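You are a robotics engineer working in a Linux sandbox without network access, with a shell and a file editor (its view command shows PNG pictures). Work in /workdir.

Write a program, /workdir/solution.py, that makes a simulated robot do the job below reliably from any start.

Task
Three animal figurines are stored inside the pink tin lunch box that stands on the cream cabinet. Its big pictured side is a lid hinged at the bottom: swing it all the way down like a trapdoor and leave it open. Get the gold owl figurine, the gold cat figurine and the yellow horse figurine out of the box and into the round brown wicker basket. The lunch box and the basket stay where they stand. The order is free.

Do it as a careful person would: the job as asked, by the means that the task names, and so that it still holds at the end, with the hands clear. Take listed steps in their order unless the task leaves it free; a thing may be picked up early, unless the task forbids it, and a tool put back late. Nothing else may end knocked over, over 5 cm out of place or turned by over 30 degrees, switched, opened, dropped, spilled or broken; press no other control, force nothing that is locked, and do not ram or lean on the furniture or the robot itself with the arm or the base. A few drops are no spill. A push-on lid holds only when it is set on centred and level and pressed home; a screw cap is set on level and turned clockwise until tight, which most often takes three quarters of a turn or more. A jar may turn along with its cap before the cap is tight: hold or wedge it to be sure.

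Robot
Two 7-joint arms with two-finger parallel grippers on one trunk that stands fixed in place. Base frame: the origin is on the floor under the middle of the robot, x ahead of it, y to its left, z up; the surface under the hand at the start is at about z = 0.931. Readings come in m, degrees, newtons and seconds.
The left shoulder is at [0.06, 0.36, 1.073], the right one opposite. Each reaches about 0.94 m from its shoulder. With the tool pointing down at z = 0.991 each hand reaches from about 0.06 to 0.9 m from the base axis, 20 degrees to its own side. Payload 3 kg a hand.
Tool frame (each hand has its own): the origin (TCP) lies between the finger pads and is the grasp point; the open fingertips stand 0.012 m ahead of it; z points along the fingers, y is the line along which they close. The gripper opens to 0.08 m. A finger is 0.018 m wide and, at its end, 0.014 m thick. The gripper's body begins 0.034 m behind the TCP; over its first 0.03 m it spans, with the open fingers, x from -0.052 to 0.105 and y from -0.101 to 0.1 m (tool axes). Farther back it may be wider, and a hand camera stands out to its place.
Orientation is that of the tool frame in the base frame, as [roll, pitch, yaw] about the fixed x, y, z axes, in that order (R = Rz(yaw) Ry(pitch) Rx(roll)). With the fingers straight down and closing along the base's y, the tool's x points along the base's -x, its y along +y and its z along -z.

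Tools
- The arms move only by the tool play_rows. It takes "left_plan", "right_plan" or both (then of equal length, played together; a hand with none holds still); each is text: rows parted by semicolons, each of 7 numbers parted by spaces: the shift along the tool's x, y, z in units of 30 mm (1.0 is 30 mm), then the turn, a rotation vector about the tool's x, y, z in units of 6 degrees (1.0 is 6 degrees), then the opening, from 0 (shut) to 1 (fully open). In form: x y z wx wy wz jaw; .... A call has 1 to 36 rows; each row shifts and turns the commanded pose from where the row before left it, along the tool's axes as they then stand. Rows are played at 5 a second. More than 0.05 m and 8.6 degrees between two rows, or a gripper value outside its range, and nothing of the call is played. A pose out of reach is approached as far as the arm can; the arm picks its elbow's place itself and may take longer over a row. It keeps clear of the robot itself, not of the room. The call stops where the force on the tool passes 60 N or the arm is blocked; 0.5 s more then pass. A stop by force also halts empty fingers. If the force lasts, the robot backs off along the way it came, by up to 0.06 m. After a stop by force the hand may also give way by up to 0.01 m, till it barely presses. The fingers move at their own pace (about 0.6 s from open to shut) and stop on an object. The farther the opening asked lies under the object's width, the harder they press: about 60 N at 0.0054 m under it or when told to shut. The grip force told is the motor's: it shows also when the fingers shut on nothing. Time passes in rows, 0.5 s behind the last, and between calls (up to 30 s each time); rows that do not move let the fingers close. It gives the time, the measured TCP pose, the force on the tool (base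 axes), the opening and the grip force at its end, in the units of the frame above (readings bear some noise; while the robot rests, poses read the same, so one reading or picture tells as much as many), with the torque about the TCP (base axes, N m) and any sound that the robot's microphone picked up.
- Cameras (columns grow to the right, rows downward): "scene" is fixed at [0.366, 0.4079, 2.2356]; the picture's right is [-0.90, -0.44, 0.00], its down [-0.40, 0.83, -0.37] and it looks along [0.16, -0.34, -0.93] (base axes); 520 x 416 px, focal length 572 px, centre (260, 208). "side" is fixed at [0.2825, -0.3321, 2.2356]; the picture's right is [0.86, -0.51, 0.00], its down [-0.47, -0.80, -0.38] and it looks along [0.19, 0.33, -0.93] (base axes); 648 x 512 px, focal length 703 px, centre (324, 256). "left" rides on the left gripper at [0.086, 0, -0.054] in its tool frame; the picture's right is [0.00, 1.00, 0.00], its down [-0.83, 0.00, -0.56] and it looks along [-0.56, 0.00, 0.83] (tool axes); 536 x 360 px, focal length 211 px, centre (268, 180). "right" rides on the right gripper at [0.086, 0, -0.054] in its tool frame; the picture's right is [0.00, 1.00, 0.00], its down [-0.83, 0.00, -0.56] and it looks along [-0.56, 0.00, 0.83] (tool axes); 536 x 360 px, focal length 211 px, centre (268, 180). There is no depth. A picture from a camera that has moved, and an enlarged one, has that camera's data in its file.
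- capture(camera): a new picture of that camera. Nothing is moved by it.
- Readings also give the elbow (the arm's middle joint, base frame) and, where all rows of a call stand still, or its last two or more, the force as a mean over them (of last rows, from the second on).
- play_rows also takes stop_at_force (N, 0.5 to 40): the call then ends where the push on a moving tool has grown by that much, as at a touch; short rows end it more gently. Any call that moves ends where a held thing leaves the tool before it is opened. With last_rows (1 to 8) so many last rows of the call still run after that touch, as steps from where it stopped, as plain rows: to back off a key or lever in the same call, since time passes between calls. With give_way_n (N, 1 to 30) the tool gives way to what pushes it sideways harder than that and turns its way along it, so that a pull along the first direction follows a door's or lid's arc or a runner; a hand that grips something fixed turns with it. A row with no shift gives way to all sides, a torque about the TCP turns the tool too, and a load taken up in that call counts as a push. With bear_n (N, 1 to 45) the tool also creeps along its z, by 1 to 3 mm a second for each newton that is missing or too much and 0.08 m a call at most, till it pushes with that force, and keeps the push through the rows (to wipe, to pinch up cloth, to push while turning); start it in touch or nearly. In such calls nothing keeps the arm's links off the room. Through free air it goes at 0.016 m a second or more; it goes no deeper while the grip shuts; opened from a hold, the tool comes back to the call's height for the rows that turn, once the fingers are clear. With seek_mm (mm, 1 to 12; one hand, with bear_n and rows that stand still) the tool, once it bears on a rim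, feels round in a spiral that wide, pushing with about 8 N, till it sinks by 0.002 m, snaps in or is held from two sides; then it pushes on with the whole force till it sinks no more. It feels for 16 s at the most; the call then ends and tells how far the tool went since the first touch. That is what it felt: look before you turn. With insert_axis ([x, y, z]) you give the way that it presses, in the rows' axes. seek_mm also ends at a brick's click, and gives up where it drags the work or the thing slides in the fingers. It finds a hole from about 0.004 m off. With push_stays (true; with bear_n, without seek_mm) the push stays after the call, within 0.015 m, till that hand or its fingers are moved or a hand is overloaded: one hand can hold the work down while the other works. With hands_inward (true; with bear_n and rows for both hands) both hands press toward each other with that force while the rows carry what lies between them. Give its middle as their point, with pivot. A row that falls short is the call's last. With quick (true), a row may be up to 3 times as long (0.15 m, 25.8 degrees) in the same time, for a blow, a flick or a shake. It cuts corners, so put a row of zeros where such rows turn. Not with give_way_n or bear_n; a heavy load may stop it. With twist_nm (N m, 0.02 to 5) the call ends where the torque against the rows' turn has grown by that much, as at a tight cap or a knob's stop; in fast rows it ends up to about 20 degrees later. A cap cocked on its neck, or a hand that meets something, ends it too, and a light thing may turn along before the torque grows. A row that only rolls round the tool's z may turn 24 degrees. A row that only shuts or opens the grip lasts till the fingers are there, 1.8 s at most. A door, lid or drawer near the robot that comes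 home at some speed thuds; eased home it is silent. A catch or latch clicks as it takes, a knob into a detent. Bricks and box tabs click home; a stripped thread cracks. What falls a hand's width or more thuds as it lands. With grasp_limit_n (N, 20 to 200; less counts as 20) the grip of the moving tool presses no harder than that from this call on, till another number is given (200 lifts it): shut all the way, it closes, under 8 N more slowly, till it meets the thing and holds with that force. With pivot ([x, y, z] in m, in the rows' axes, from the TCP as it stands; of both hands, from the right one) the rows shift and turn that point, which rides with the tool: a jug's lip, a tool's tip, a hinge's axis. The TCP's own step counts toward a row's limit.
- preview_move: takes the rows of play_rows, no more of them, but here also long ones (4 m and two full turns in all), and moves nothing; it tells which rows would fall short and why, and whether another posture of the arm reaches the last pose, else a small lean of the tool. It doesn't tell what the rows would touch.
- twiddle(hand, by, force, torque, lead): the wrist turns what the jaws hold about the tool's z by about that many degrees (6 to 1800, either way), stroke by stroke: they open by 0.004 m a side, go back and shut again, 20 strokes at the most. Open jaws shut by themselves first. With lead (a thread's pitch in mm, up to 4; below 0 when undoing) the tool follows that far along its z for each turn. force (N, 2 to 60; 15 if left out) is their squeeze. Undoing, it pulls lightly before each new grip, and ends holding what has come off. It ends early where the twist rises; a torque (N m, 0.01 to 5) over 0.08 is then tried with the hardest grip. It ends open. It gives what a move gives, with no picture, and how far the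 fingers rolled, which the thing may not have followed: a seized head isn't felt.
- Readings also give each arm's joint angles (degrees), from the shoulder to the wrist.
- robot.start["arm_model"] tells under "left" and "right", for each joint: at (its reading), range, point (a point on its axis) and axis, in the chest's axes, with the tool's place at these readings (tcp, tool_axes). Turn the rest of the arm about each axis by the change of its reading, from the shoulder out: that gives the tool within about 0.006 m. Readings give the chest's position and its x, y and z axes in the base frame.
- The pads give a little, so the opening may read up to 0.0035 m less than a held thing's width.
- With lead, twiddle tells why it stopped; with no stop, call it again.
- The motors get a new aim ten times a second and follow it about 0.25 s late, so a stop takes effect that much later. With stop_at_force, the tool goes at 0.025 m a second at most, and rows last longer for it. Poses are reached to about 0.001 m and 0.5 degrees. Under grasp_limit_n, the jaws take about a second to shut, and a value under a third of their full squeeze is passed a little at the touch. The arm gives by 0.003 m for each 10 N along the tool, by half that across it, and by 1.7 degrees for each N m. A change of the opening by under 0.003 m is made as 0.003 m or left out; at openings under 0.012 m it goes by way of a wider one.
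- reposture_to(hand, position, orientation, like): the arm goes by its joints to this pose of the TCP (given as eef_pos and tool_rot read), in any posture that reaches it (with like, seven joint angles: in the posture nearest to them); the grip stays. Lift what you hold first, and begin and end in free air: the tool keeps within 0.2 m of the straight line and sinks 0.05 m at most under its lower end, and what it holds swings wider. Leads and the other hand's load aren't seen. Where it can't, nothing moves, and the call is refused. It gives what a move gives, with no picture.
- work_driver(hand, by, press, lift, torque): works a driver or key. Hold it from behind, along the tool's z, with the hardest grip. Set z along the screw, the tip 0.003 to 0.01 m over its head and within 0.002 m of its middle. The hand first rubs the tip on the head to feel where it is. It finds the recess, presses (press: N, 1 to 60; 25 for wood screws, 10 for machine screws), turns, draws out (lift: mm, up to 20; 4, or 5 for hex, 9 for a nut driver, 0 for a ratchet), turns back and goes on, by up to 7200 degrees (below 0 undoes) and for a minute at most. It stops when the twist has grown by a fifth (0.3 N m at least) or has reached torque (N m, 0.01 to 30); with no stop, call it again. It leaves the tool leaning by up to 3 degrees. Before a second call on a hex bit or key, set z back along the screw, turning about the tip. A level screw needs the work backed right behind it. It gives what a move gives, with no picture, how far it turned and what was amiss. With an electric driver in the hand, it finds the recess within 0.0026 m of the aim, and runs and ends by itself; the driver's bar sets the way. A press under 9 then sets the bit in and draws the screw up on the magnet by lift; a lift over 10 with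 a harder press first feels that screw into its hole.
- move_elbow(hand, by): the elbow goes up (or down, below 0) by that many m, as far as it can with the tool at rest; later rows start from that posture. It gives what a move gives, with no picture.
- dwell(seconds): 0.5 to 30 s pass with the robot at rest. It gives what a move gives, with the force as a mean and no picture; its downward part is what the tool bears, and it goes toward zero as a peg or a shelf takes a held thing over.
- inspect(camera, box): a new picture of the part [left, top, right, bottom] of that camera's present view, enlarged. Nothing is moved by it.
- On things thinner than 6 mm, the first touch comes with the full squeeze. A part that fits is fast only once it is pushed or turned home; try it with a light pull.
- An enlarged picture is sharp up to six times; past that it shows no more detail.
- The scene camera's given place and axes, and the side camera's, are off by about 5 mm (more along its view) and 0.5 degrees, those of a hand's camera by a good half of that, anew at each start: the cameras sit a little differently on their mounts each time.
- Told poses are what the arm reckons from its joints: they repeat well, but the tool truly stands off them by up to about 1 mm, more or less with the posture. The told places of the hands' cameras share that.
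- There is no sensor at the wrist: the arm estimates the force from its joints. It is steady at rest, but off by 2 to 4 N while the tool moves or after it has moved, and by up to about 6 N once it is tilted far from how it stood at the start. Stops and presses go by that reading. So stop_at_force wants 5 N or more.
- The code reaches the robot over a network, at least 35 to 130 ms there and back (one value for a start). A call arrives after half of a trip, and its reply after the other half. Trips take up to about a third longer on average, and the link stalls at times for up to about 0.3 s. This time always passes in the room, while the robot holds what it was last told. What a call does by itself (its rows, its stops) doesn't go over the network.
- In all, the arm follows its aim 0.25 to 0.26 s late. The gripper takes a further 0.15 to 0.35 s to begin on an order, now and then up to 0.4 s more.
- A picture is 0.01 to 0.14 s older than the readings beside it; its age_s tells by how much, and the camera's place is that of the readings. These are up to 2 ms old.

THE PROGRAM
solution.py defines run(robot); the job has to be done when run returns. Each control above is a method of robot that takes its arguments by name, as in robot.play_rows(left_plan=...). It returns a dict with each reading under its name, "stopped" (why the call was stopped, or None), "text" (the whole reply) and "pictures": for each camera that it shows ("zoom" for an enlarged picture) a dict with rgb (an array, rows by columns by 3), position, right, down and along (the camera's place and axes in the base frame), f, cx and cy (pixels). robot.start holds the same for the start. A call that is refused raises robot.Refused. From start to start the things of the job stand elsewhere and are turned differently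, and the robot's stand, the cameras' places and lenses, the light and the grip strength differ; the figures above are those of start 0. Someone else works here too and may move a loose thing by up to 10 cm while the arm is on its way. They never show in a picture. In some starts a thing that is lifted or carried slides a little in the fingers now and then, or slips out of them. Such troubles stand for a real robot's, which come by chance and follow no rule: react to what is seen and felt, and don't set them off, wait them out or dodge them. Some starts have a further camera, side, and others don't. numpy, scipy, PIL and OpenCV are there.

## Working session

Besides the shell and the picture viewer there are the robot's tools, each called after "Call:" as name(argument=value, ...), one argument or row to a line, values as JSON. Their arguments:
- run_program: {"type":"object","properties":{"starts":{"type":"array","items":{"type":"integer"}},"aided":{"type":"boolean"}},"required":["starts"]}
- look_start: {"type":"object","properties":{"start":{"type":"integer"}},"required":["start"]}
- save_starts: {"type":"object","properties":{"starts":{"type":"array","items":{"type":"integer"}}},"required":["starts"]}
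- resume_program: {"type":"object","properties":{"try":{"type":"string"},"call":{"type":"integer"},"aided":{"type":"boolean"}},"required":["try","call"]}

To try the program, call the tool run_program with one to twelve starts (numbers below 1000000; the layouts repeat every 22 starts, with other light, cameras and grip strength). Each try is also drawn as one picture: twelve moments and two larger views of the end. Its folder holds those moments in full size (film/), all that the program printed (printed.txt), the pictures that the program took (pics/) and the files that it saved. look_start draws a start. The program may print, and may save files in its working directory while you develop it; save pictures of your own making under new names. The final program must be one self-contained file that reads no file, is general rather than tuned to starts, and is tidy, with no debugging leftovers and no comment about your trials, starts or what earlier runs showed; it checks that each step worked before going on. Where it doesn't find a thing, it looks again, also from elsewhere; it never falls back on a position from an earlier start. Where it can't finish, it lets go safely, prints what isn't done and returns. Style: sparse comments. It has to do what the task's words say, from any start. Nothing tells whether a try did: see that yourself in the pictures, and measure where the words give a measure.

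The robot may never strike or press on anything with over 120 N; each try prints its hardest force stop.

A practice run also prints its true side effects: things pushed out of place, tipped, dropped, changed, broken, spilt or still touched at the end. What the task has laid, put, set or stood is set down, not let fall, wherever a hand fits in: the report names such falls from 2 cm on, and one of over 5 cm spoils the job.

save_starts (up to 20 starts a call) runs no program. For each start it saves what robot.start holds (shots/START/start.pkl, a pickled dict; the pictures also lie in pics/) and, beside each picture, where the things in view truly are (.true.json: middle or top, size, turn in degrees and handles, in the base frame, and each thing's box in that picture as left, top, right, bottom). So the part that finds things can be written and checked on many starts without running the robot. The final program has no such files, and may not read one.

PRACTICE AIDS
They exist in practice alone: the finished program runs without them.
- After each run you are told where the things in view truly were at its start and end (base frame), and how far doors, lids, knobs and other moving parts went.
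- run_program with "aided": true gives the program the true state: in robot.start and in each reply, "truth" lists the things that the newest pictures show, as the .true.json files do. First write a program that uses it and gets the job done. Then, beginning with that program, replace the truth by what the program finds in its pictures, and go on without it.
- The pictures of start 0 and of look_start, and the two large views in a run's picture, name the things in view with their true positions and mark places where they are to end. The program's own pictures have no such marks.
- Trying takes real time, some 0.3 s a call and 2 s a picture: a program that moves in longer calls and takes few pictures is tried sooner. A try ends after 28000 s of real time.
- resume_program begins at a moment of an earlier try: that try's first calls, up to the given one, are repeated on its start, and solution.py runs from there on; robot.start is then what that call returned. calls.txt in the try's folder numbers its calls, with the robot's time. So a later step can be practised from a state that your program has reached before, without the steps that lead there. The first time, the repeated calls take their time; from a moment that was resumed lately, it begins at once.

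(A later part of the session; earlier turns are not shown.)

```bash
cd /workdir && cat dev/p4_rig.py dev/p7_watch.py dev/harness.py dev/summ.sh dev/ed.py
```

```text
# ---------------------------------------------------------------- moving the arms

class Rig:
    """The robot's controls, with moves that are checked against the room first."""

    def __init__(self, robot):
        self.robot = robot
        self.state = dict(robot.start)
        self.arms = {hand: Arm(hand, robot.start) for hand in HANDS}
        self.opening = {hand: FULL_OPEN for hand in HANDS}
        self.random = np.random.default_rng(2)

    def call(self, control, **arguments):
        try:
            reply = getattr(self.robot, control)(**arguments)
        except self.robot.Refused as why:
            raise Trouble(f"{control} was refused: {why}") from None
        self.state.update(reply)
        return reply

    def tool(self, hand):
        axes = Rotation.from_euler("xyz", self.state[hand + "_tool_rot"], degrees=True).as_matrix()
        return pose(self.state[hand + "_eef_pos"], axes)

    def joints(self, hand):
        return np.array(self.state[hand + "_joint angles"])

    def width(self, hand):
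        return self.state[hand + "_gripper_width"]

    def short_of(self, hand, goal):
        return norm(goal[:3, 3] - self.tool(hand)[:3, 3])

    def play(self, hand, rows, **options):
        """Returns why the rows were stopped, or None."""
        for first in range(0, len(rows), 36):
            plan = "; ".join(" ".join(f"{value:.5f}" for value in row) for row in rows[first:first + 36])
            stopped = self.call("play_rows", **{hand + "_plan": plan}, **options)["stopped"]
            if stopped:
                return stopped
        return None

    def follow(self, hand, goals, speed=0.12, openings=None, **options):
        """Straight lines through the goals. Returns why the move was stopped, or None."""
        here, rows = self.tool(hand), []
        for index, goal in enumerate(goals):
            if openings is not None:
                self.opening[hand] = openings[index]
            count = max(norm(goal[:3, 3] - here[:3, 3]) / (speed / 5), norm(twist(here, goal)) / 6, 1)
            for step in between(here, goal, int(np.ceil(count))):
                rows.append([*to_local(here, step[:3, 3]) / 0.03, *twist(here, step) / 6,
                             self.opening[hand] / FULL_OPEN])
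                here = step
        return self.play(hand, rows, **options)

    def move(self, hand, goals, **options):
        stopped = self.follow(hand, goals, **options)
        if stopped or self.short_of(hand, goals[-1]) > 0.008:
            raise Trouble(stopped or "the hand didn't get where it should")

    def set_opening(self, hand, opening, **options):
        self.opening[hand] = min(opening, FULL_OPEN)
        self.play(hand, [[0] * 6 + [self.opening[hand] / FULL_OPEN]] * 3, **options)

    def settle(self):
        self.call("dwell", seconds=0.6)

    def balls_before(self, camera):
        """The parts of the robot that may stand in the camera's way."""
        balls = []
        for hand, arm in self.arms.items():
            if hand == camera:
                fingers = finger_balls(self.width(hand))
                balls.append(np.column_stack([to_world(self.tool(hand), fingers[:, :3]), fingers[:, 3] + 0.005]))
            else:
                balls.append(np.column_stack([arm.centres(self.joints(hand)[None])[0], arm.radii + 0.004]))
        return np.vstack(balls)

    def clearance(self, room, hand, q, with_hand=True, other=None):
        """Least gap of the arm in each posture to the room, the two arm stands and the other arm."""
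        arm, idle = self.arms[hand], HANDS[hand == "left"]
        centres = arm.centres(q)
        gaps = room.distance(centres)
        if not with_hand:
            gaps[:, -len(HAND_OUTLINE):] = 1
        other = self.joints(idle) if other is None else other
        body = [np.column_stack([self.arms[idle].centres(other[None])[0], self.arms[idle].radii + 0.02])[::2]]
        body += [row_of_balls(a.shoulder - 0.2 * UP, a.shoulder, 0.11, 3) for a in self.arms.values()]
        gaps[:, 6:] = np.minimum(gaps[:, 6:], balls_distance(centres[:, 6:], np.vstack(body)))
        return (gaps - arm.radii).min(1)

    def track(self, room, hand, q, paths):
        """Follows each path from its posture. Returns the first and last postures and a cost (inf: no way)."""
        arm = self.arms[hand]
        q, first, cost = q.copy(), None, np.zeros(len(q))
        for index in range(paths.shape[1]):
            alive = np.flatnonzero(np.isfinite(cost))
            if not len(alive):
                break
            moved, arrived = arm.solve(q[alive], paths[alive, index], 5 if index else 14)
            gap = self.clearance(room, hand, moved, with_hand=False, other=PARKED)
            smooth = (np.abs(moved - q[alive]).max(1) < 40) | (index == 0)
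            here = arm.strain(moved) + 4 * np.maximum(1 - gap / 0.06, 0) ** 2
            cost[alive] = np.where(arrived & smooth & (gap > 0.012), np.maximum(cost[alive], here), np.inf)
            q[alive] = moved
            first = q.copy() if index == 0 else first
        return first, q, cost

    def best_postures(self, room, hand, paths, tries=12):
        """For each path, the best posture to begin it in, the posture at its end, and the cost."""
        arm = self.arms[hand]
        first, last, cost = np.zeros((len(paths), 7)), np.zeros((len(paths), 7)), np.full(len(paths), np.inf)
        near = np.flatnonzero(arm.within_reach(paths).all(1))
        if len(near):
            guesses = arm.guesses(paths[near, 0], tries)
            guesses[:, 0] = self.joints(hand)
            starts, ends, costs = self.track(room, hand, guesses.reshape(-1, 7), np.repeat(paths[near], tries, 0))
            costs += 0.003 * norm(starts - self.joints(hand))
            best = costs.reshape(-1, tries).argmin(1) + tries * np.arange(len(near))
            first[near], last[near], cost[near] = starts[best], ends[best], costs[best]
        return first, last, cost

    def choose(self, room, paths, costs, hands=HANDS):
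        """The best of the paths, as its index, the hand for it and the posture to begin it in."""
        paths, offers = np.array(paths), []
        for hand in hands:
            first, _, cost = self.best_postures(room, hand, paths)
            index = np.argmin(cost + costs)
            offers.append(((cost + costs)[index], index, hand, first[index]))
        cost, index, hand, q = min(offers, key=SCORE)
        if not np.isfinite(cost):
            raise Trouble("no clear posture reaches there")
        return index, hand, q

    def route(self, room, hand, goal):
        """Postures to pass on a clear way to the goal."""
        start = self.joints(hand)
        ends = self.clearance(room, hand, np.array([start, goal]))

        def clear(a, b, margin):
            a, b = np.broadcast_arrays(a, b)
            share = np.linspace(0, 1, int(np.abs(b - a).max() / 6) + 3)[:, None, None]
            q = (a + share * (b - a)).reshape(-1, 7)
            wanted = np.minimum(ends[0] + 0.0004 * norm(q - start), ends[1] + 0.0004 * norm(q - goal)) - 0.006
            return (self.clearance(room, hand, q) > np.minimum(wanted, margin)).reshape(len(share), -1).all(0)

        arm = self.arms[hand]
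        for margin, scatter in product((0.045, 0.03, 0.022), (12, 20, 35)):
            if clear(start[None], goal[None], margin)[0]:
                return [goal]
            vias = start + self.random.uniform(0, 1, (100, 1)) * (goal - start)
            vias = np.clip(vias + self.random.normal(0, scatter, vias.shape), arm.low + 10, arm.high - 10)
            vias = vias[(self.clearance(room, hand, vias) > margin + 0.005) & (vias[:, 3] > 45)]
            if not len(vias):
                continue
            pairs = list(product(vias[clear(start, vias, margin)], vias[clear(goal, vias, margin)]))
            pairs.sort(key=lambda pair: norm(pair[0] - start) + norm(pair[1] - pair[0]) + norm(goal - pair[1]))
            for a, b in pairs[:60]:
                if clear(a[None], b[None], margin)[0]:
                    return [a, goal] if (a == b).all() else [a, b, goal]
        raise Trouble("no clear way for the arm")

    def pass_through(self, hand, via):
        """Goes to a posture, in legs short enough to keep to the checked way. Tells whether it got there."""
        arm, start = self.arms[hand], self.joints(hand)
        for q in np.linspace(start, via, int(np.ceil((np.abs(via - start).max() - 1) / 45)) + 1)[1:]:
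            tool = arm.tool_at(q)
            angles = Rotation.from_matrix(tool[:3, :3]).as_euler("xyz", degrees=True)
            try:
                stopped = self.call("reposture_to", hand=hand, position=tool[:3, 3].tolist(),
                                    orientation=angles.tolist(), like=q.tolist())["stopped"]
            except Trouble:
                self.move(hand, arm.tool_at(np.linspace(self.joints(hand), q, 9)[1:6]))
                return False
            if stopped:
                raise Trouble(stopped)
            if norm(np.subtract(*arm.centres(np.array([self.joints(hand), q])))).max() > 0.06:
                return False
        return True

    def travel(self, room, hand, goal):
        for _ in range(5):
            if all(self.pass_through(hand, via) for via in self.route(room, hand, goal)):
                return
        raise Trouble("the arm didn't take up its posture")

    def parked(self, hand):
        return np.abs(self.joints(hand) - PARKED).max() < 10

    def park(self, room, hand):
        if not self.parked(hand):
            self.travel(room, hand, PARKED)

    def bring(self, room, hand, q):
        self.park(room, HANDS[hand == "left"])
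        self.travel(room, hand, q)


# ---------------------------------------------------------------- keeping track of the room

LID_ANGLES = (5, 8, 12, 16, 20, 88)
SURE, LIKELY = 0.45, 0.3


class Watch:
    """Finds the things of the job and keeps the room up to date."""

    def __init__(self, rig):
        self.rig = rig
        self.room = Room(ROUGH_TOP)
        self.lenses = rig.robot.start["pictures"]
        self.mount = np.linalg.inv(rig.tool("left")) @ camera_frame(self.lenses["left"])
        self.offsets = np.zeros((len(CAMERAS), 6))
        self.doubt = spread([0.004, 0.004, 0.008, 0.6, 0.6, 0.4] * 2, [0.002, 0.002, 0.004, 0.2, 0.2, 0.2] * 2)
        self.whites = {}
        self.missing = {}

    def look(self, camera, target=None, radius=None):
        """A new view; with a target, a hand camera's view of it, enlarged."""
        lens = self.lenses[camera]
        low, high = np.zeros(2), np.array(lens["rgb"].shape[1::-1])
        if target is not None:
            local = to_local(self.rig.tool(camera) @ self.mount, target)
            scale = lens["f"] / max(local[2], 0.02)
            middle = (lens["cx"], lens["cy"]) + scale * local[:2]
            low, high = np.clip(middle - scale * radius, 0, high - 60), np.clip(middle + scale * radius, 60, high)
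        picture = self.rig.call("inspect", camera=camera, box=[int(side) for side in (*low, *high)])["pictures"]["zoom"]
        view = View(camera, picture, self.rig.balls_before(camera))
        view.frame = view.corrected(self.offsets[view.index])
        if self.whites.get(view.index) is None:
            top = lattice(pose(ROUGH_TOP * UP), np.arange(0.4, 0.85, 0.015), np.arange(-0.4, 0.3, 0.015))
            self.whites[view.index] = view.commonest_tone(top)
        if self.whites[view.index] is None:
            view.free[:] = 0
        else:
            view.tones -= self.whites[view.index]
        return view

    def with_cameras(self, thing, *sigmas):
        return Fit(thing, block_diag(spread(*sigmas), self.doubt), self.offsets)

    def calibrate(self, hand):
        """Finds how the hand's camera sits on its mount, from where it sees the fingers."""
        view = self.look(hand)
        view.free[:] = 1
        fingers = self.with_cameras(Fingers(self.rig.tool(hand), self.rig.width(hand)), 0.0002)
        fit = best_fit(fingers, [view], Room(0), (0.005, 0.003, 0.002, 0.0015), 12, 0.95)
        if fit.share > 0.85:
            self.offsets, self.doubt = fit.offsets, fit.covariance[1:, 1:]

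    def align(self, view):
        """Finds how a fixed camera sits on its mount, from where it sees the box."""
        prior = self.with_cameras(self.room.box, 0.001, 0.001, 0.001, 0.2, 0.003, 0.5)
        fit = best_fit(prior, [view], self.room, MEDIUM, 40, 0.9)
        if fit.share > 0.6 and fit.count > 25:
            self.offsets = fit.offsets
        view.frame = view.corrected(self.offsets[view.index])

    def take_box(self, fits, views, least):
        fit = max((fit for fit in fits if fit.thing.angle > 2.5), key=MERIT, default=None)
        if not fit or fit.share < least:
            raise Astray("the lunch box wasn't found")
        for view in views:
            view.frame = view.corrected(fit.offsets[view.index])
        self.room.move_box(fit.thing)
        return fit

    def find_box(self, views):
        bare = Room(self.room.table)
        guess = guess_box(views, self.room)
        rough = best_fit(Fit(guess, spread(0.02, 0.02, 0.007, 8, 0.01, 0.01)), views, bare, WIDE, 8).thing
        self.take_box([fit_edges(self.with_cameras(replace(rough, angle=angle), 0.03, 0.03, 0.01, 8, 0.03, 2),
                                 views, bare, NARROW) for angle in LID_ANGLES], views, 0.4)

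    def measure_box(self, close, views, least):
        box, fits = self.room.box, []
        for angle in sorted(LID_ANGLES, key=lambda angle: abs(angle - box.angle)):
            prior = self.with_cameras(replace(box, angle=angle), 0.015, 0.015, 0.007, 3, 0.02, 2)
            fits.append(best_fit(prior, close, self.room, MEDIUM, 10, 0.82))
            if fits[-1].share > 0.82 and fits[-1].thing.angle > 2.5:
                break
        self.offsets = self.take_box(fits, views, least).offsets

    def find_basket(self, views, least=0.45):
        fits = []
        for guess in guess_baskets(views, self.room):
            prior = Fit(guess, spread(0.02, 0.02, 0.003, 0.004))
            fits.append(best_fit(prior, views, self.room, (0.02, 0.012, 0.006, 0.004), 8, 0.75))
            if fits[-1].merit > 0.6:
                break
        fit = max(fits, key=MERIT)
        if fit.merit < least:
            raise Astray("the basket wasn't found")
        self.room.move_basket(fit.thing)

    def find_furniture(self, views):
        steep = [view for view in views if CAMERAS[view.index] in HANDS or view.frame[2, 2] < -0.75]
        frame = shifted(self.room.box.frame, -Box.HINGE * UP)
        self.room.shelf, self.room.top, self.room.edges = find_shelf(steep, frame), frame, find_top(steep, frame)

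    def survey(self):
        """Finds box, basket and furniture from afar, then measures the box from close by."""
        room, first_time = self.room, not (self.missing or self.room.figures)
        self.rig.settle()
        far = [self.look(camera) for camera in self.lenses]
        if first_time:
            room.box, room.table = None, ROUGH_TOP
        self.find_box(far)
        if first_time:
            self.find_furniture(far)
        self.find_basket(far, 0.25)
        wide, close = self.two_views(room.box.point(-0.03, 0, 0.1), 0.17, 50)
        try:
            self.measure_box(close, far + wide, 0.78)
        except Astray:
            self.find_box(wide)
            self.measure_box(close, far + wide, 0.65)
        for view in far:
            if CAMERAS[view.index] not in HANDS:
                self.align(view)
        self.find_basket(far + wide)
        if first_time:
            self.find_furniture(far)
            self.missing = {name: Figure(name, pose(room.box.point(0.03, 0, 0))) for name in SHAPES}

    def two_views(self, target, radius, elevation):
        """Wide and enlarged views of the target from two sides."""
        hand, postures = plan_views(self.rig, self.room, self.mount, target, radius, elevation)
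        wide, close = [], []
        for posture in postures:
            self.rig.bring(self.room, hand, posture)
            self.rig.settle()
            wide.append(self.look(hand))
            close.append(self.look(hand, target, radius))
        return wide, close

    def far_views(self):
        return [self.look(camera) for camera in self.lenses if camera not in HANDS]

    def track(self, thing, middle, play, views):
        """Fits a thing anew, with the fixed cameras' help if the views leave doubt. Returns the fit and the views."""
        fit = refit(thing, play, [view for view in views if norm(view.eye - middle) < 0.4], self.room)
        if fit.merit < 0.55:
            views = views + self.far_views()
            fit = refit(thing, play, views, self.room)
        return fit, views

    def check_box(self, views):
        room, play = self.room, spread(0.008, 0.005, 0.0005, 2, 0.001, 1)
        fit, views = self.track(room.box, room.box.point(0, 0, 0.08), play, views)
        if fit.count < 25:
            return
        if fit.share < 0.7:
            swung = max((fit_edges(Fit(replace(room.box, angle=angle), play), views, room, NARROW)
                         for angle in range(8, 89, 8)), key=MERIT)
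            fit = swung if swung.merit > fit.merit + 0.15 else fit
        if fit.share < 0.55:
            raise Astray("the lunch box isn't as expected")
        room.move_box(fit.thing)

    def check_basket(self, views):
        basket = self.room.basket
        fit, views = self.track(basket, basket.foot + basket.height * UP, spread(0.012, 0.012, 0.001, 0.001), views)
        if fit.share > 0.5:
            self.room.move_basket(fit.thing)
        elif fit.count > 25:
            self.find_basket(views)

    def check(self, views):
        self.check_box(views)
        self.check_basket(views)

    def glance(self, hand):
        self.rig.settle()
        return [self.look(hand)]

    def lose(self, name):
        self.missing[name] = self.room.figures.pop(name)

    def compare(self, figure, views, play):
        maps = [clues(view, figure.name, self.room, figure.middle) for view in views]
        return refine_figure(figure, views, maps, self.room, play)

    def examine(self, place, radius):
        """Looks at a place: checks the figurines known there and tries to find the missing ones."""
        room, hints = self.room, []
        target = np.append(place[:2], room.table + 0.045)
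        wide, close = self.two_views(target, radius, 25 if radius < 0.12 else 50)
        self.check(wide)
        for name, figure in list(room.figures.items()):
            if norm(figure.middle - target) < radius and in_sight(figure, close, room):
                score, room.figures[name] = self.compare(figure, close, 0.004)
                if score < LIKELY:
                    self.lose(name)
        for name in sorted(self.missing):
            score, figure = find_figure(name, self.missing[name].scale, close, room, target, radius)
            if score > SURE and radius < 0.12:
                room.figures[name] = figure
                del self.missing[name]
            elif score > LIKELY:
                hints.append(figure.middle)
        return hints

    def search(self, name):
        """Looks for a missing figurine where it was last, then in the basket, in the box and all over the top."""
        room, last = self.room, self.missing[name]
        front, back, right = room.edges
        inside = room.box.point(0.02, 0, 0)
        zones = lattice(room.top, np.linspace(front, back, 5)[1::2], np.linspace(right, 0.2, 5)[1::2]).reshape(-1, 3)
        places = [(inside, 0.11), (room.basket.foot, 0.09)]
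        places.sort(key=lambda place: norm(place[0] - last.middle))
        places.insert(int(room.box.holds(last) or room.basket.holds(last)), (last.middle, 0.19))
        places += [(zone, 0.22) for zone in zones[np.argsort(norm(zones - last.middle))]]
        for place, radius in places:
            for hint in self.examine(place, radius):
                self.examine(hint, 0.08)
            if name in room.figures:
                return
        raise Trouble(f"the {name} wasn't found")



# ======== DEV HARNESS
import pickle,time,builtins,traceback,functools
_log=open("log.txt","w")
def log(*a): builtins.print(*a,file=_log,flush=True)
np.set_printoptions(precision=4, suppress=True, linewidth=200)
T={}; DATA=[]; JOB=[]; LABEL=['']; EVENTS=[]
def absorb(rep):
    for t in rep.get('truth',[]):
        if 'figurine' in t['name'] and t['size'][2]>0.1: continue
        T[t['name']]=t
def _call(s,control,_old=Rig.call,**kw):
    try: rep=_old(s,control,**kw)
    except Trouble as e: log('   !!',e); EVENTS.append('refused'); raise
    absorb(rep); s.ncalls=getattr(s,'ncalls',0)+1
    if control in('play_rows','reposture_to'):
        h=kw.get('hand') or ('left' if 'left_plan' in kw else 'right')
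        log('     #%d'%s.ncalls,control[:4],h[0],rep['clock'],rep[h+'_eef_pos'],'F',rep[h+'_ft_force'],'w',rep[h+'_gripper_width'],'q',s.joints(h).round().astype(int),
              'dq %d'%np.abs(s.joints(h)-kw['like']).max() if 'like' in kw else '','gap %.3f'%s.clearance(JOB[0].room,h,s.joints(h)[None],False)[0],(rep['stopped'] or '')[:75])
    return rep
Rig.call=_call
def _look(s,camera,target=None,radius=None,_old=Watch.look):
    v=_old(s,camera,target,radius); rig=s.rig; p=dict(rig.state['pictures']['zoom']); p['rgb']=cv2.imencode('.png',p['rgb'])[1]
    DATA.append(dict(label=LABEL[-1],cam=camera,pic=p,truth=dict(T),tools={h:rig.tool(h) for h in HANDS},q={h:rig.joints(h) for h in HANDS},w={h:rig.width(h) for h in HANDS},
        offset=s.offsets[v.index].copy(),white=s.whites[v.index],room=dump_room(s.room)))
    log('     pic',len(DATA)-1,camera,'zoom' if radius else ''); return v
Watch.look=_look
def dump_room(r): return dict(table=r.table,box=r.box and (r.box.frame,r.box.scale,r.box.angle),basket=r.basket and (r.basket.foot,r.basket.radius,r.basket.height),shelf=r.shelf,top=r.top,edges=r.edges,figures={n:(f.frame,f.scale) for n,f in r.figures.items()})
def fig_err(f):
    t=T.get(f.name+' figurine')
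    if not t: return '%s at %s up %.2f'%(f.name,f.middle.round(3),f.frame[2,2])
    if t['tilt']>10 or not f.upright: return '%s lying? est %s up %.2f true %s tilt %s'%(f.name,f.middle.round(3),f.frame[2,2],t['centre'],t['tilt'])
    g=true_fig(f.name,t); head=lambda f:to_world(f.frame,f.scale*np.array([f.shape.grips[0].point]))[0]
    return '%s err %s %.0fdeg'%(f.name,((head(f)-head(g))*1000).round(1),norm(twist(f.frame,g.frame)))
def errs():
    r=JOB[0].room; out=[]
    if r.box and 'lunch box lid' in T:
        t=true_box(T); b=r.box; out.append('box err %s true %s'%(np.r_[to_local(t.frame,b.frame[:3,3])*1000,twist(t.frame,b.frame)[2],(b.scale-t.scale)*100,b.angle-t.angle].round(1),t.frame[:2,3]))
    elif r.box: out.append('box %s %.1f'%(r.box.frame[:3,3].round(4),r.box.angle))
    if r.basket and 'wicker basket' in T:
        t=T['wicker basket']; k=r.basket; out.append('basket err %s true %s'%((np.r_[k.foot[:2]-t['centre'][:2],k.foot[2]-t['foot_top_z'][0],k.radius-t['size'][0]/2,k.height-t['size'][2]]*1000).round(1),t['centre'][:2]))
    elif r.basket: out.append('basket %s'%r.basket.foot.round(4))
    return ' '.join(out)
def trace(owner,name,after=None,before=lambda *a:''):
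    old=globals()[name] if owner is None else getattr(owner,name)
    def new(*a,**k):
        t0=time.process_time(); LABEL.append(name+' '+str(before(*a)))
        try: r=old(*a,**k)
        except Trouble as e:
            log(LABEL[-1],'TROUBLE',e)
            if not hasattr(e,'seen'): e.seen=1; EVENTS.append(f'#{JOB[0].rig.ncalls} {LABEL[-1]}: {str(e)[:70]}')
            raise
        finally: lab=LABEL.pop()
        log(lab,'%.1fs'%(time.process_time()-t0),after(r,*a) if after else ''); return r
    if owner is None: globals()[name]=new
    else: setattr(owner,name,new)
def tr(t,*a): return t and 'hand %s lean %.0f w %.4f open %.4f fall %.3f cost %.1f %s goal %s'%(t.hand,np.degrees(np.arccos(-t.grasp[2,2])),t.width,t.opening,t.fall,t.cost,'BASKET' if t.basket else 'LID',t.goal[:3,3].round(3))
trace(None,'best_fit',lambda r,*a:'%s share %.2f n %d'%(type(r.thing).__name__,r.share,r.count))
trace(None,'plan_transfer',tr); trace(None,'plan_onward',tr); trace(None,'plan_lid',lambda r,*a:r[:2]); trace(None,'plan_views',lambda r,*a:r[0])
trace(None,'find_figure',lambda r,*a:'%.2f %s'%(r[0],fig_err(r[1])))
trace(Watch,'compare',lambda r,*a:'%.2f %s | prior %s'%(r[0],fig_err(r[1]),fig_err(a[1])))
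trace(Watch,'take_box',lambda r,*a:'%.2f '%r.share+errs())
trace(None,'refit',lambda r,*a:'%s share %.2f n %d views %d'%(type(r.thing).__name__,r.share,r.count,len(a[2])))
for n in('find_basket','check_basket','survey'): trace(Watch,n,lambda r,*a:errs())
trace(Watch,'find_furniture',lambda r,s,*a:(s.room.shelf is not None and to_local(s.room.top,s.room.shelf[:3,3]).round(3),np.round(s.room.edges,3)))
trace(Watch,'examine',lambda r,*a:r,lambda s,p,r:(p.round(3),r)); trace(Job,'open_lid')
for n in('line_up','grip','carry','let_go','confirm','advance'): trace(Job,n,None,lambda s,n,*a:n)
def _init(s,robot,_old=Job.__init__): _old(s,robot); JOB.append(s)
Job.__init__=_init
def run(robot,_old=run):
    absorb(robot.start)
    try: _old(robot)
    except BaseException: log(traceback.format_exc()); raise
    finally:
        pickle.dump(DATA,open('data.pkl','wb')); builtins.print('events:',EVENTS,'cpu %.0f'%time.process_time())
#!/bin/bash
for d in "$@"; do echo "== $d"; grep -v '^     \|^let_go [a-z]* [0-9]\|^grip [a-z]* [0-9]\|^line_up [a-z]* [0-9]\|^confirm\|^carry [a-z]* [0-9]\|^advance\|^best_fit\|^refit\|^plan_views\|^take_box\|^find_basket\|^find_furn\|^check\|^open_lid  [0-9]' $d/log.txt | cut -c1-170; done
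def sub(f,a,b):
    import glob
    f=glob.glob(f'/workdir/dev/{f}*.py')[0]
    s=open(f).read(); assert s.count(a)==1,(f,s.count(a),a); open(f,'w').write(s.replace(a,b))
def block(f,a,b,new):
    import glob
    f=glob.glob(f'/workdir/dev/{f}*.py')[0]
    s=open(f).read(); i=s.index(a); j=s.index(b,i+1) if b else len(s); open(f,'w').write(s[:i]+new+s[j:])
```

```bash
cd /workdir && cat dev/p6_sight.py; grep -n '!!' -B3 -A3 runs/012_start56/log.txt | cut -c1-260 | head -50
```

```text
# ---------------------------------------------------------------- pictures

CAMERAS = ("scene", "side", *HANDS)
MERIT = attrgetter("merit")
WIDE, NARROW = (0.025, 0.018, 0.012, 0.008), (0.008, 0.005, 0.003, 0.002)
MEDIUM = (0.012, *NARROW)
TO_TONES = np.array([[1 / 3, 1 / 3, 1 / 3], [1, -1, 0], [0, -1, 1]], np.float32).T


def ramp(value, no, yes):
    """Runs from -1 at no to 1 at yes."""
    return np.clip(2 * (value - no) / (yes - no) - 1, -1, 1)


def sample(image, pixels):
    spots = np.clip(pixels, -99, 9999).astype(np.float32).reshape(len(pixels), -1, 2)
    return cv2.remap(image, spots, None, cv2.INTER_LINEAR).reshape(pixels.shape[:-1] + image.shape[2:])


def lattice(frame, xs, ys):
    return to_world(frame, np.stack(np.meshgrid(xs, ys, 0.0, indexing="ij"), -1)[:, :, 0])


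def camera_frame(picture):
    return aim(picture["position"], np.array(picture["along"]), np.array(picture["right"]))


class View:
    """A picture as tones: the logarithms of brightness, red over green and blue over green."""

    def __init__(self, camera, picture, robot_balls):
        self.index = CAMERAS.index(camera)
        self.told = camera_frame(picture)
        self.frame = self.told
        self.focal, self.centre = picture["f"], np.array([picture["cx"], picture["cy"]]) - 0.5
        rgb = cv2.GaussianBlur(np.asarray(picture["rgb"], np.float32), (0, 0), 0.8)
        self.glare = (rgb.max(-1) > 250).astype(np.float32)
        self.tones, self.plain = np.log(rgb + 12) @ TO_TONES, (rgb + 12) @ TO_TONES
        away = robot_balls[:, :3] - self.eye
        cover = np.sqrt(np.maximum(norm(away) ** 2 - robot_balls[:, 3] ** 2, 0))
        free = (self.rays(4) @ away.T < cover).all(-1)
        self.free = cv2.resize(free.astype(np.float32), rgb.shape[1::-1], interpolation=cv2.INTER_NEAREST)

    @property
    def eye(self):
        return self.frame[:3, 3]

    def corrected(self, offset):
        return self.told @ pose(offset[:3], turn(offset[3:], 1))

    def rays(self, step):
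        rows, columns = self.tones.shape[:2]
        pixels = np.stack(np.meshgrid(np.arange(0, columns, step), np.arange(0, rows, step)), -1) + (step - 1) / 2
        flat = (pixels - self.centre) / self.focal
        return unit(np.dstack([flat, np.ones(flat.shape[:2])])) @ self.frame[:3, :3].T

    def project(self, points, frame=None):
        local = to_local(self.frame if frame is None else frame, points)
        return self.centre + self.focal * local[..., :2] / np.maximum(local[..., 2:], 1e-4)

    def pixels_per_metre(self, points):
        return self.focal / np.maximum(to_local(self.frame, points)[..., 2], 0.02)

    def commonest_tone(self, points):
        """The commonest of the brighter tones at the points; None if few of them are in sight."""
        pixels = self.project(points.reshape(-1, 3))
        tones = sample(self.tones, pixels)[sample(self.free * (1 - self.glare), pixels) > 0.99]
        if len(tones) < 40:
            return None
        tones = tones[tones[:, 0] > np.percentile(tones[:, 0], 95) - 0.4]
        tones = tones[::1 + len(tones) // 400]
        alike = norm((tones[:, None] - tones) / (0.25, 0.03, 0.03)) < 1
        return tones[alike[alike.sum(1).argmax()]].mean(0)

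    def find_edges(self, strokes, span):
        """Looks across each stroke for an edge. Gives the normals, the distances in pixels, and which had one."""
        ends = self.project(strokes)
        along = unit(ends[:, 1] - ends[:, 0])
        normals = along[:, ::-1] * (1, -1)
        reach = np.maximum(span * self.pixels_per_metre(strokes[:, 0]), 3)[:, None]
        share = np.linspace(-1, 1, 49)
        spots = (ends[:, None, :1] + (reach * share)[..., None, None] * normals[:, None, None]
                 + np.linspace(-3, 3, 4)[:, None] * along[:, None, None])
        step = (np.maximum(reach / 24, 1) * normals)[:, None, None]
        ahead, behind = sample(self.plain, spots + step).mean(2), sample(self.plain, spots - step).mean(2)
        contrast = norm((ahead - behind) * (1, 2, 2)) / ahead[..., :1].mean(1).clip(12)
        peaks = (contrast == ndimage.maximum_filter1d(contrast, 3, axis=1)) & (np.abs(share) < 1) & (contrast > 0.05)
        merit = peaks * contrast / (contrast + 0.2) * np.exp(-share ** 2)
        return normals, reach[:, 0] * share[merit.argmax(1)], peaks.any(1)


def visible_strokes(thing, view, room):
    strokes, shown = thing.outline(view.eye)
    pixels = view.project(strokes[:, 0])
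    inside = (pixels > 4).all(1) & (pixels < np.array(view.free.shape[::-1]) - 5).all(1)
    shown = np.flatnonzero(shown & inside & (sample(view.free, pixels) > 0.99))
    return shown[room.shows(view.eye, strokes[shown, 0])]


def in_sight(figure, views, room):
    others = room.without(figure.name)
    return all(len(visible_strokes(figure, view, others)) > 0.4 * figure.outline(view.eye)[1].sum() for view in views)


@dataclass
class Fit:
    """A thing with its covariance. If the cameras' offsets are found with it, they follow it in the covariance."""
    thing: object
    covariance: np.ndarray
    offsets: np.ndarray = None
    share: float = 0.0  # of the visible outline that met an edge
    count: int = 0

    @property
    def merit(self):
        return self.share * self.count / (self.count + 20)


def edge_equations(prior, change, view, room, span):
    """For each visible stroke: how it moves with the unknowns, its distance to an edge, its scale, if it has one."""
    def slopes(places):
        return ((np.array(places) - view.project(strokes[:, 0])) * normals).sum(-1).T / 1e-5

    own = len(change) - (0 if prior.offsets is None else prior.offsets.size)
    slot = slice(own + 6 * view.index, own + 6 * view.index + 6)
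    if prior.offsets is not None:
        view.frame = view.corrected(prior.offsets[view.index] + change[slot])
    thing = prior.thing.changed(change[:own])
    shown = visible_strokes(thing, view, room.with_thing(thing))
    jacobian = np.zeros((len(shown), len(change)))
    if not len(shown):
        return jacobian, [], [], np.zeros(0, bool)
    strokes = thing.outline(view.eye)[0][shown]
    normals, distances, found = view.find_edges(strokes, span)
    jacobian[:, :own] = slopes([view.project(prior.thing.changed(change[:own] + step).outline(view.eye)[0][shown, 0])
                                for step in 1e-5 * np.eye(own)])
    if prior.offsets is not None:
        offset = prior.offsets[view.index] + change[slot]
        jacobian[:, slot] = slopes([view.project(strokes[:, 0], view.corrected(offset + step))
                                    for step in 1e-5 * np.eye(6)])
    return jacobian, distances, view.pixels_per_metre(strokes[:, 0]), found


def fit_edges(prior, views, room, spans, change=None):
    """Draws the outline onto the edges in the views: an iterated Kalman update with a narrowing search."""
    change = np.zeros(len(prior.covariance)) if change is None else change
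    for span in spans:
        columns = zip(*(edge_equations(prior, change, view, room, span) for view in views))
        jacobian, distances, scales, found = map(np.concatenate, columns)
        if len(found) < 15:
            return replace(prior, share=0.0, count=0)
        targets = distances + jacobian @ change
        for width in (0.8, 0.5, 0.3, 0.25):
            misses = targets - jacobian @ change
            weights = found * (1 + (misses / (width * np.maximum(span * scales, 3))) ** 2) ** -2
            weights /= 1 + ((0.001 + 0.1 * span) * scales) ** 2
            information = np.linalg.inv(prior.covariance) + jacobian.T * weights @ jacobian
            change = np.linalg.solve(information, jacobian.T * weights @ targets)
    offsets = None if prior.offsets is None else prior.offsets + change[-prior.offsets.size:].reshape(-1, 6)
    share = (found & (np.abs(misses) < 0.7 + 0.0005 * scales)).mean()
    return Fit(prior.thing.changed(change), np.linalg.inv(information), offsets, share, len(found))


def best_fit(prior, views, room, spans, tries, enough=0.85):
    """Fits from several first guesses, till one is good."""
    draws = np.random.default_rng(3).multivariate_normal(np.zeros(len(prior.covariance)), prior.covariance, tries - 1)
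    best = fit_edges(prior, views, room, spans)
    for change in 0.7 * draws:
        if best.share > enough or not best.count:
            break
        best = max(best, fit_edges(prior, views, room, spans, change), key=MERIT)
    return best


def refit(thing, play, views, room):
    """Fits a thing where it was, or near by if that is clearly better."""
    fit = fit_edges(Fit(thing, play / 100), views, room, NARROW[2:]) if views else Fit(thing, play)
    if fit.count > 25 and fit.share < 0.88:
        moved = best_fit(Fit(thing, play), views, room, NARROW, 8, 0.9)
        if moved.share > fit.share + 0.08 and moved.count > 0.8 * fit.count:
            return moved
    return fit


def spread(*sigmas):
    return np.diag(np.hstack(sigmas) ** 2)


def pink(view):
    light, red, blue = cv2.split(view.tones)
    return np.minimum(ramp(0.5 * red + blue + 0.12 * np.minimum(light, 0), 0.02, 0.1),
                      ramp(light + red, -0.9, -0.5))


def brown(view):
    light, red, blue = cv2.split(view.tones)
    return np.minimum.reduce([ramp(light, -0.45, -0.75), ramp(red, -0.05, 0.08), ramp(red + blue, 0.65, 0.45)])


def votes(views, maps, points):
    """What the views' maps say of the points, summed; a view that doesn't show a point says nothing."""
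    return sum(sample(shade * view.free, view.project(points)) for view, shade in zip(views, maps))


def summits(scores, count):
    tops = np.flatnonzero(scores == ndimage.maximum_filter(scores, 7))
    return zip(*np.unravel_index(tops[np.argsort(-scores.flat[tops])[:count]], scores.shape))


def guess_box(views, room):
    """The place where a block of the box's size looks pink from all sides."""
    floor = lattice(pose(room.table * UP), np.arange(0.2, 1.2, 0.01), np.arange(-0.8, 0.8, 0.01))
    maps = [pink(view) for view in views]
    column = sum(votes(views, maps, floor + height * UP) for height in (0.01, 0.05, 0.13, 0.17))
    patch = lattice(np.eye(4), *[np.arange(-14, 15) * 0.01] * 2)
    yaws = np.arange(-70, 71, 5)
    depth = (Box.BACK + 0.01) / 2
    stamps = [1 + ramp(block_distance(patch @ turn(UP, yaw), (-depth, -Box.HALF, -1), (depth, Box.HALF, 1)),
                       0.005, -0.005) for yaw in yaws]
    scores = np.array([cv2.filter2D(column, -1, stamp / stamp.sum()) for stamp in stamps])
    if room.box:
        scores[:, norm(floor - room.box.point(depth, 0, 0)) > 0.16] = -99
    k, i, j = next(summits(scores, 1))
    frame = pose(floor[i, j] + Box.HINGE * UP - depth * heading(yaws[k]), turn(UP, yaws[k]))
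    return replace(room.box, frame=frame) if room.box else Box(frame, 1.0, 8)


def guess_baskets(views, room):
    """Places on the top where a tub of the basket's size looks brown from all sides, and what is round it doesn't."""
    floor = lattice(pose(room.table * UP), np.arange(0.1, 1.2, 0.01), np.arange(-0.9, 0.9, 0.01))
    maps = [brown(view) for view in views]
    column = sum(votes(views, maps, floor + height * UP) for height in (0.04, 0.07, 0.095))
    radius = norm(lattice(np.eye(4), *[np.arange(-12, 13) * 0.01] * 2))
    inner, outer = radius < 0.075, (radius > 0.085) & (radius < 0.125)
    scores = cv2.filter2D(column, -1, inner / inner.sum() - 0.8 * outer / outer.sum())
    scores[(room.inland(floor) < 0) | (room.shelf_distance(floor) < 0.04) | (room.box.distance(floor) < 0.04)] = -99
    return [Basket(floor[i, j], 0.081, 0.097) for i, j in summits(scores, 3)]


def find_shelf(views, frame):
    """The near corner of the dark shelf beside the box, as a frame that is square with the box's."""
    floor = lattice(frame, np.arange(-0.6, 0.2, 0.005), np.arange(0.08, 0.55, 0.005))
    seen = np.array([votes([view], [ramp(view.tones @ (1, -3, 0), -0.6, -1)], floor) for view in views])
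    dark = np.where(seen.min(0) < 0, seen.min(0), seen.max(0))
    stamp = np.zeros((41, 41))
    stamp[14:, 14:] = -1 / (27 ** 2 - 21 ** 2)
    stamp[20:, 20:] = 1 / 21 ** 2
    scores = cv2.filter2D(dark, -1, stamp, borderType=cv2.BORDER_CONSTANT)
    spot = next(summits(scores, 1))
    return pose(floor[spot], frame[:3, :3]) @ pose((-0.012, -0.006, 0)) if scores[spot] > 1 else None


def find_top(views, frame):
    """The front, back and right edges of the cabinet's top, in the box's frame."""
    steps = np.arange(-0.9, 0.6, 0.005)
    floor, profiles = lattice(frame, steps, steps), np.zeros((3, len(steps)))
    for view in views:
        pixels = view.project(floor)
        tones, free = sample(view.tones, pixels), (sample(view.free, pixels) > 0.99) & (steps < 0.2)
        cream = free & (norm(tones / (0.5, 0.1, 0.1)) < 1)
        for profile, (axis, way) in zip(profiles, ((0, -1), (0, 1), (1, -1))):
            step = np.minimum(norm((np.roll(tones, -2 * way, axis) - tones) * (1, 3, 3)), 0.15) ** 2
            inside = cream & np.roll(cream, 4 * way, axis)
            profile += (step * inside * np.roll(free, -2 * way, axis)).sum(1 - axis)
    beyond = [steps < -0.1, steps > Box.BACK - 0.01, steps < -0.2]
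    return tuple(steps[np.argmax(profiles * beyond, 1)])


def clues(view, name, room, place):
    """Per pixel: how much it looks like the figurine, and the direction of the edge there (as a doubled angle)."""
    size = view.free.shape[::-1]
    per_mm = view.pixels_per_metre(place) / 1000
    shrink = min(1.3 / per_mm, 1)
    tones = cv2.resize(view.tones, None, fx=shrink, fy=shrink, interpolation=cv2.INTER_AREA)
    per_mm *= shrink
    down, across = np.gradient(tones * np.float32((1, 1.5, 1.5)), axis=(0, 1))
    strength = (across ** 2 + down ** 2).sum(-1)
    edges = np.dstack([(across ** 2 - down ** 2).sum(-1), 2 * (across * down).sum(-1)]) / (strength[..., None] + 0.003)
    light, red, blue = cv2.split(tones)
    yellow = ramp(blue, -0.25, -0.5)
    green = np.minimum(ramp(red, 0, -0.1), ramp(light, -0.5, -0.8))
    if name == "owl":
        busy = np.uint8(np.clip(np.sqrt(strength) * per_mm * 2000, 0, 255))
        look = np.minimum(ramp(cv2.medianBlur(busy, 2 * int(3 + 4 * per_mm) + 1) / 2000, 0.025, 0.06), -yellow)
    else:
        look = yellow if name == "cat" else np.maximum(yellow, green)
    maps = cv2.resize(np.dstack([look, cv2.GaussianBlur(edges, (0, 0), per_mm)]).astype(np.float32), size)
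    free = view.free.copy()
    for other in room.without(name).figures.values():
        for ball in other.balls():
            radius = (ball[3] + 0.001) * view.pixels_per_metre(ball[:3])
            cv2.circle(free, view.project(ball[:3]).clip(-9999, 9999).astype(int), int(radius), 0, -1)
    return maps * free[..., None]


def likeness(figure, views, maps, shifts, room=None):
    """How well the figurine, at each of the shifts, agrees with the views."""
    total, count = np.zeros(len(shifts)), 0
    for view, seen in zip(views, maps):
        strokes, shown = figure.outline(view.eye)
        strokes = strokes[visible_strokes(figure, view, room) if room else shown]
        if len(strokes) < 20:
            continue
        ends = view.project(strokes)
        x, y = unit(ends[:, 1] - ends[:, 0]).T
        outward = np.column_stack([-y, x]) * np.maximum(0.0025 * view.pixels_per_metre(figure.middle), 2)
        pixels = view.project(strokes[:, 0] + shifts[:, None])
        on, inside, outside = (sample(seen, pixels + way * outward) for way in (0, -1, 1.5))
        core = sample(seen, view.project(figure.balls()[12:, :3] + shifts[:, None]))[..., 0].mean(1)
        total += (on[..., 1] * (y * y - x * x) - on[..., 2] * 2 * x * y
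                  + 0.2 * (inside[..., 0] - outside[..., 0]) + 0.15 * core[:, None]).sum(1)
        count += len(strokes)
    return total / (count + 15)


def stances(name, scale, upright):
    """The figurine standing or lying in all directions, on the level 0 and with its middle over the origin."""
    def laid(axes):
        figure = Figure(name, pose(np.zeros(3), axes), scale)
        balls = figure.balls()
        return figure.shifted((*-figure.middle[:2], (balls[:, 3] - balls[:, 2]).max()))

    def lying(roll):
        return min((laid(turn(EY, tilt) @ turn(UP, roll)) for tilt in range(70, 115, 3)), key=lambda f: f.middle[2])

    rolls = (75, 115, -75, -115) if name == "horse" else (0, 90, 180, 270)
    return [laid(turn(UP, yaw) @ figure.frame[:3, :3])
            for figure in ([laid(np.eye(3))] if upright else map(lying, rolls)) for yaw in range(0, 360, 15)]


def best_shift(figure, views, maps, step):
    shifts = lattice(np.eye(4), *[np.arange(-6, 7) * step] * 2).reshape(-1, 3)
    scores = likeness(figure, views, maps, shifts)
    return scores.max(), figure.shifted(shifts[scores.argmax()])


def refine_figure(figure, views, maps, room, play=0.006):
    """Fits the figurine to the edges near by. Returns its likeness and the figurine."""
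    loose = 1 if figure.upright else 4
    covariance = spread(play, play, 0.0007 * loose, loose, loose, 15, 0.012)
    covariance[3:6, 3:6] += 200 * np.outer(figure.frame[:3, 2], figure.frame[:3, 2])
    figure = fit_edges(Fit(figure, covariance), views, room, (0.004, 0.003, 0.003, 0.002)).thing
    return likeness(figure, views, maps, np.zeros((1, 3)), room.without(figure.name))[0], figure


def find_figure(name, scale, views, room, around, radius):
    """Searches the surfaces round a place. Returns the best likeness and the figurine that has it."""
    maps = [clues(view, name, room, around) for view in views]
    floor = lattice(pose(around), *[np.arange(-radius, radius, 0.005)] * 2)
    floor[..., 2] = room.level(floor)
    others, middles, guesses = room.without(name), floor + 0.025 * UP, []
    taken = (others.distance(middles, floors=False) < 0.007) | (room.inland(floor) < -0.01)
    shown = [others.shows(view.eye, middles.reshape(-1, 3)).reshape(taken.shape) for view in views]
    for upright, heights in ((True, (0.005, 0.025, 0.042, 0.06)), (False, (0.01, 0.02, 0.03))):
        heat = sum(np.maximum(sample(seen[..., 0], view.project(floor + z * UP)), -0.4) * mask
                   for view, seen, mask in zip(views, maps, shown) for z in heights)
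        heat = cv2.GaussianBlur(heat, (0, 0), 1.5)
        found = [best_shift(figure.shifted(floor[spot]), views, maps, 0.0035)
                 for spot, figure in product(summits(np.where(taken, -99, heat), 4), stances(name, scale, upright))]
        found = [best_shift(figure, views, maps, 0.002) for _, figure in sorted(found, key=SCORE)[-12:]]
        guesses += sorted(found, key=SCORE)[-3:]
    return max((refine_figure(figure, views, maps, room) for _, figure in guesses), key=SCORE)


170-take_box  TROUBLE the lunch box wasn't found
171-survey  TROUBLE the lunch box wasn't found
172-     #97 repo l 137.1 [0.4643, 0.0942, 1.3186] F [2.5, -0.3, -0.2] w 0.08 q [ 20 -11  11  94   4  96  31] dq 0 gap 0.061 
173:   !! reposture_to was refused: it found no way there; nothing moved
174-     #98 play r 139.7 [0.5507, -0.1471, 1.2885] F [1.5, 0.1, 0.3] w 0.08 q [11 -3 12 90  1 93 23]  gap 0.035 
175:   !! reposture_to was refused: it found no way there; nothing moved
176-     #99 play r 141.3 [0.567, -0.0894, 1.2734] F [0.0, -1.5, -0.6] w 0.08 q [14  4 14 84  0 92 29]  gap -0.011 
177:   !! reposture_to was refused: it found no way there; nothing moved
178-     #100 play r 142.9 [0.5711, -0.0667, 1.2662] F [0.8, -0.7, -2.8] w 0.08 q [15  7 15 81 -1 92 31]  gap -0.030 
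179:   !! reposture_to was refused: it found no way there; nothing moved
180-     #101 play r 145.2 [0.5724, -0.0575, 1.2628] F [0.6, -1.3, 0.4] w 0.08 q [-4 10 39 80 -5 92 34]  gap -0.034 
181-     #102 repo r 146.6 [0.6583, -0.1877, 1.277] F [1.4, 1.3, 0.9] w 0.08 q [-2 14 22 71 -4 93 34] dq 0 gap 0.061 
182:   !! reposture_to was refused: it found no way there; nothing moved
183-     #103 play r 148.2 [0.6092, -0.0974, 1.265] F [1.3, 0.0, 0.7] w 0.08 q [ 3 12 26 76 -4 92 34]  gap -0.004 
184-     #104 repo l 150.5 [0.3914, 0.3142, 1.305] F [1.4, -0.8, -1.1] w 0.08 q [  0 -37   6 119   2  98   6] dq 0 gap 0.061 
185-     #105 repo l 152.1 [0.2554, 0.4302, 1.2308] F [0.2, -1.1, 0.5] w 0.08 q [-19 -63   0 143   0 100 -19] dq 1 gap 0.061 
```

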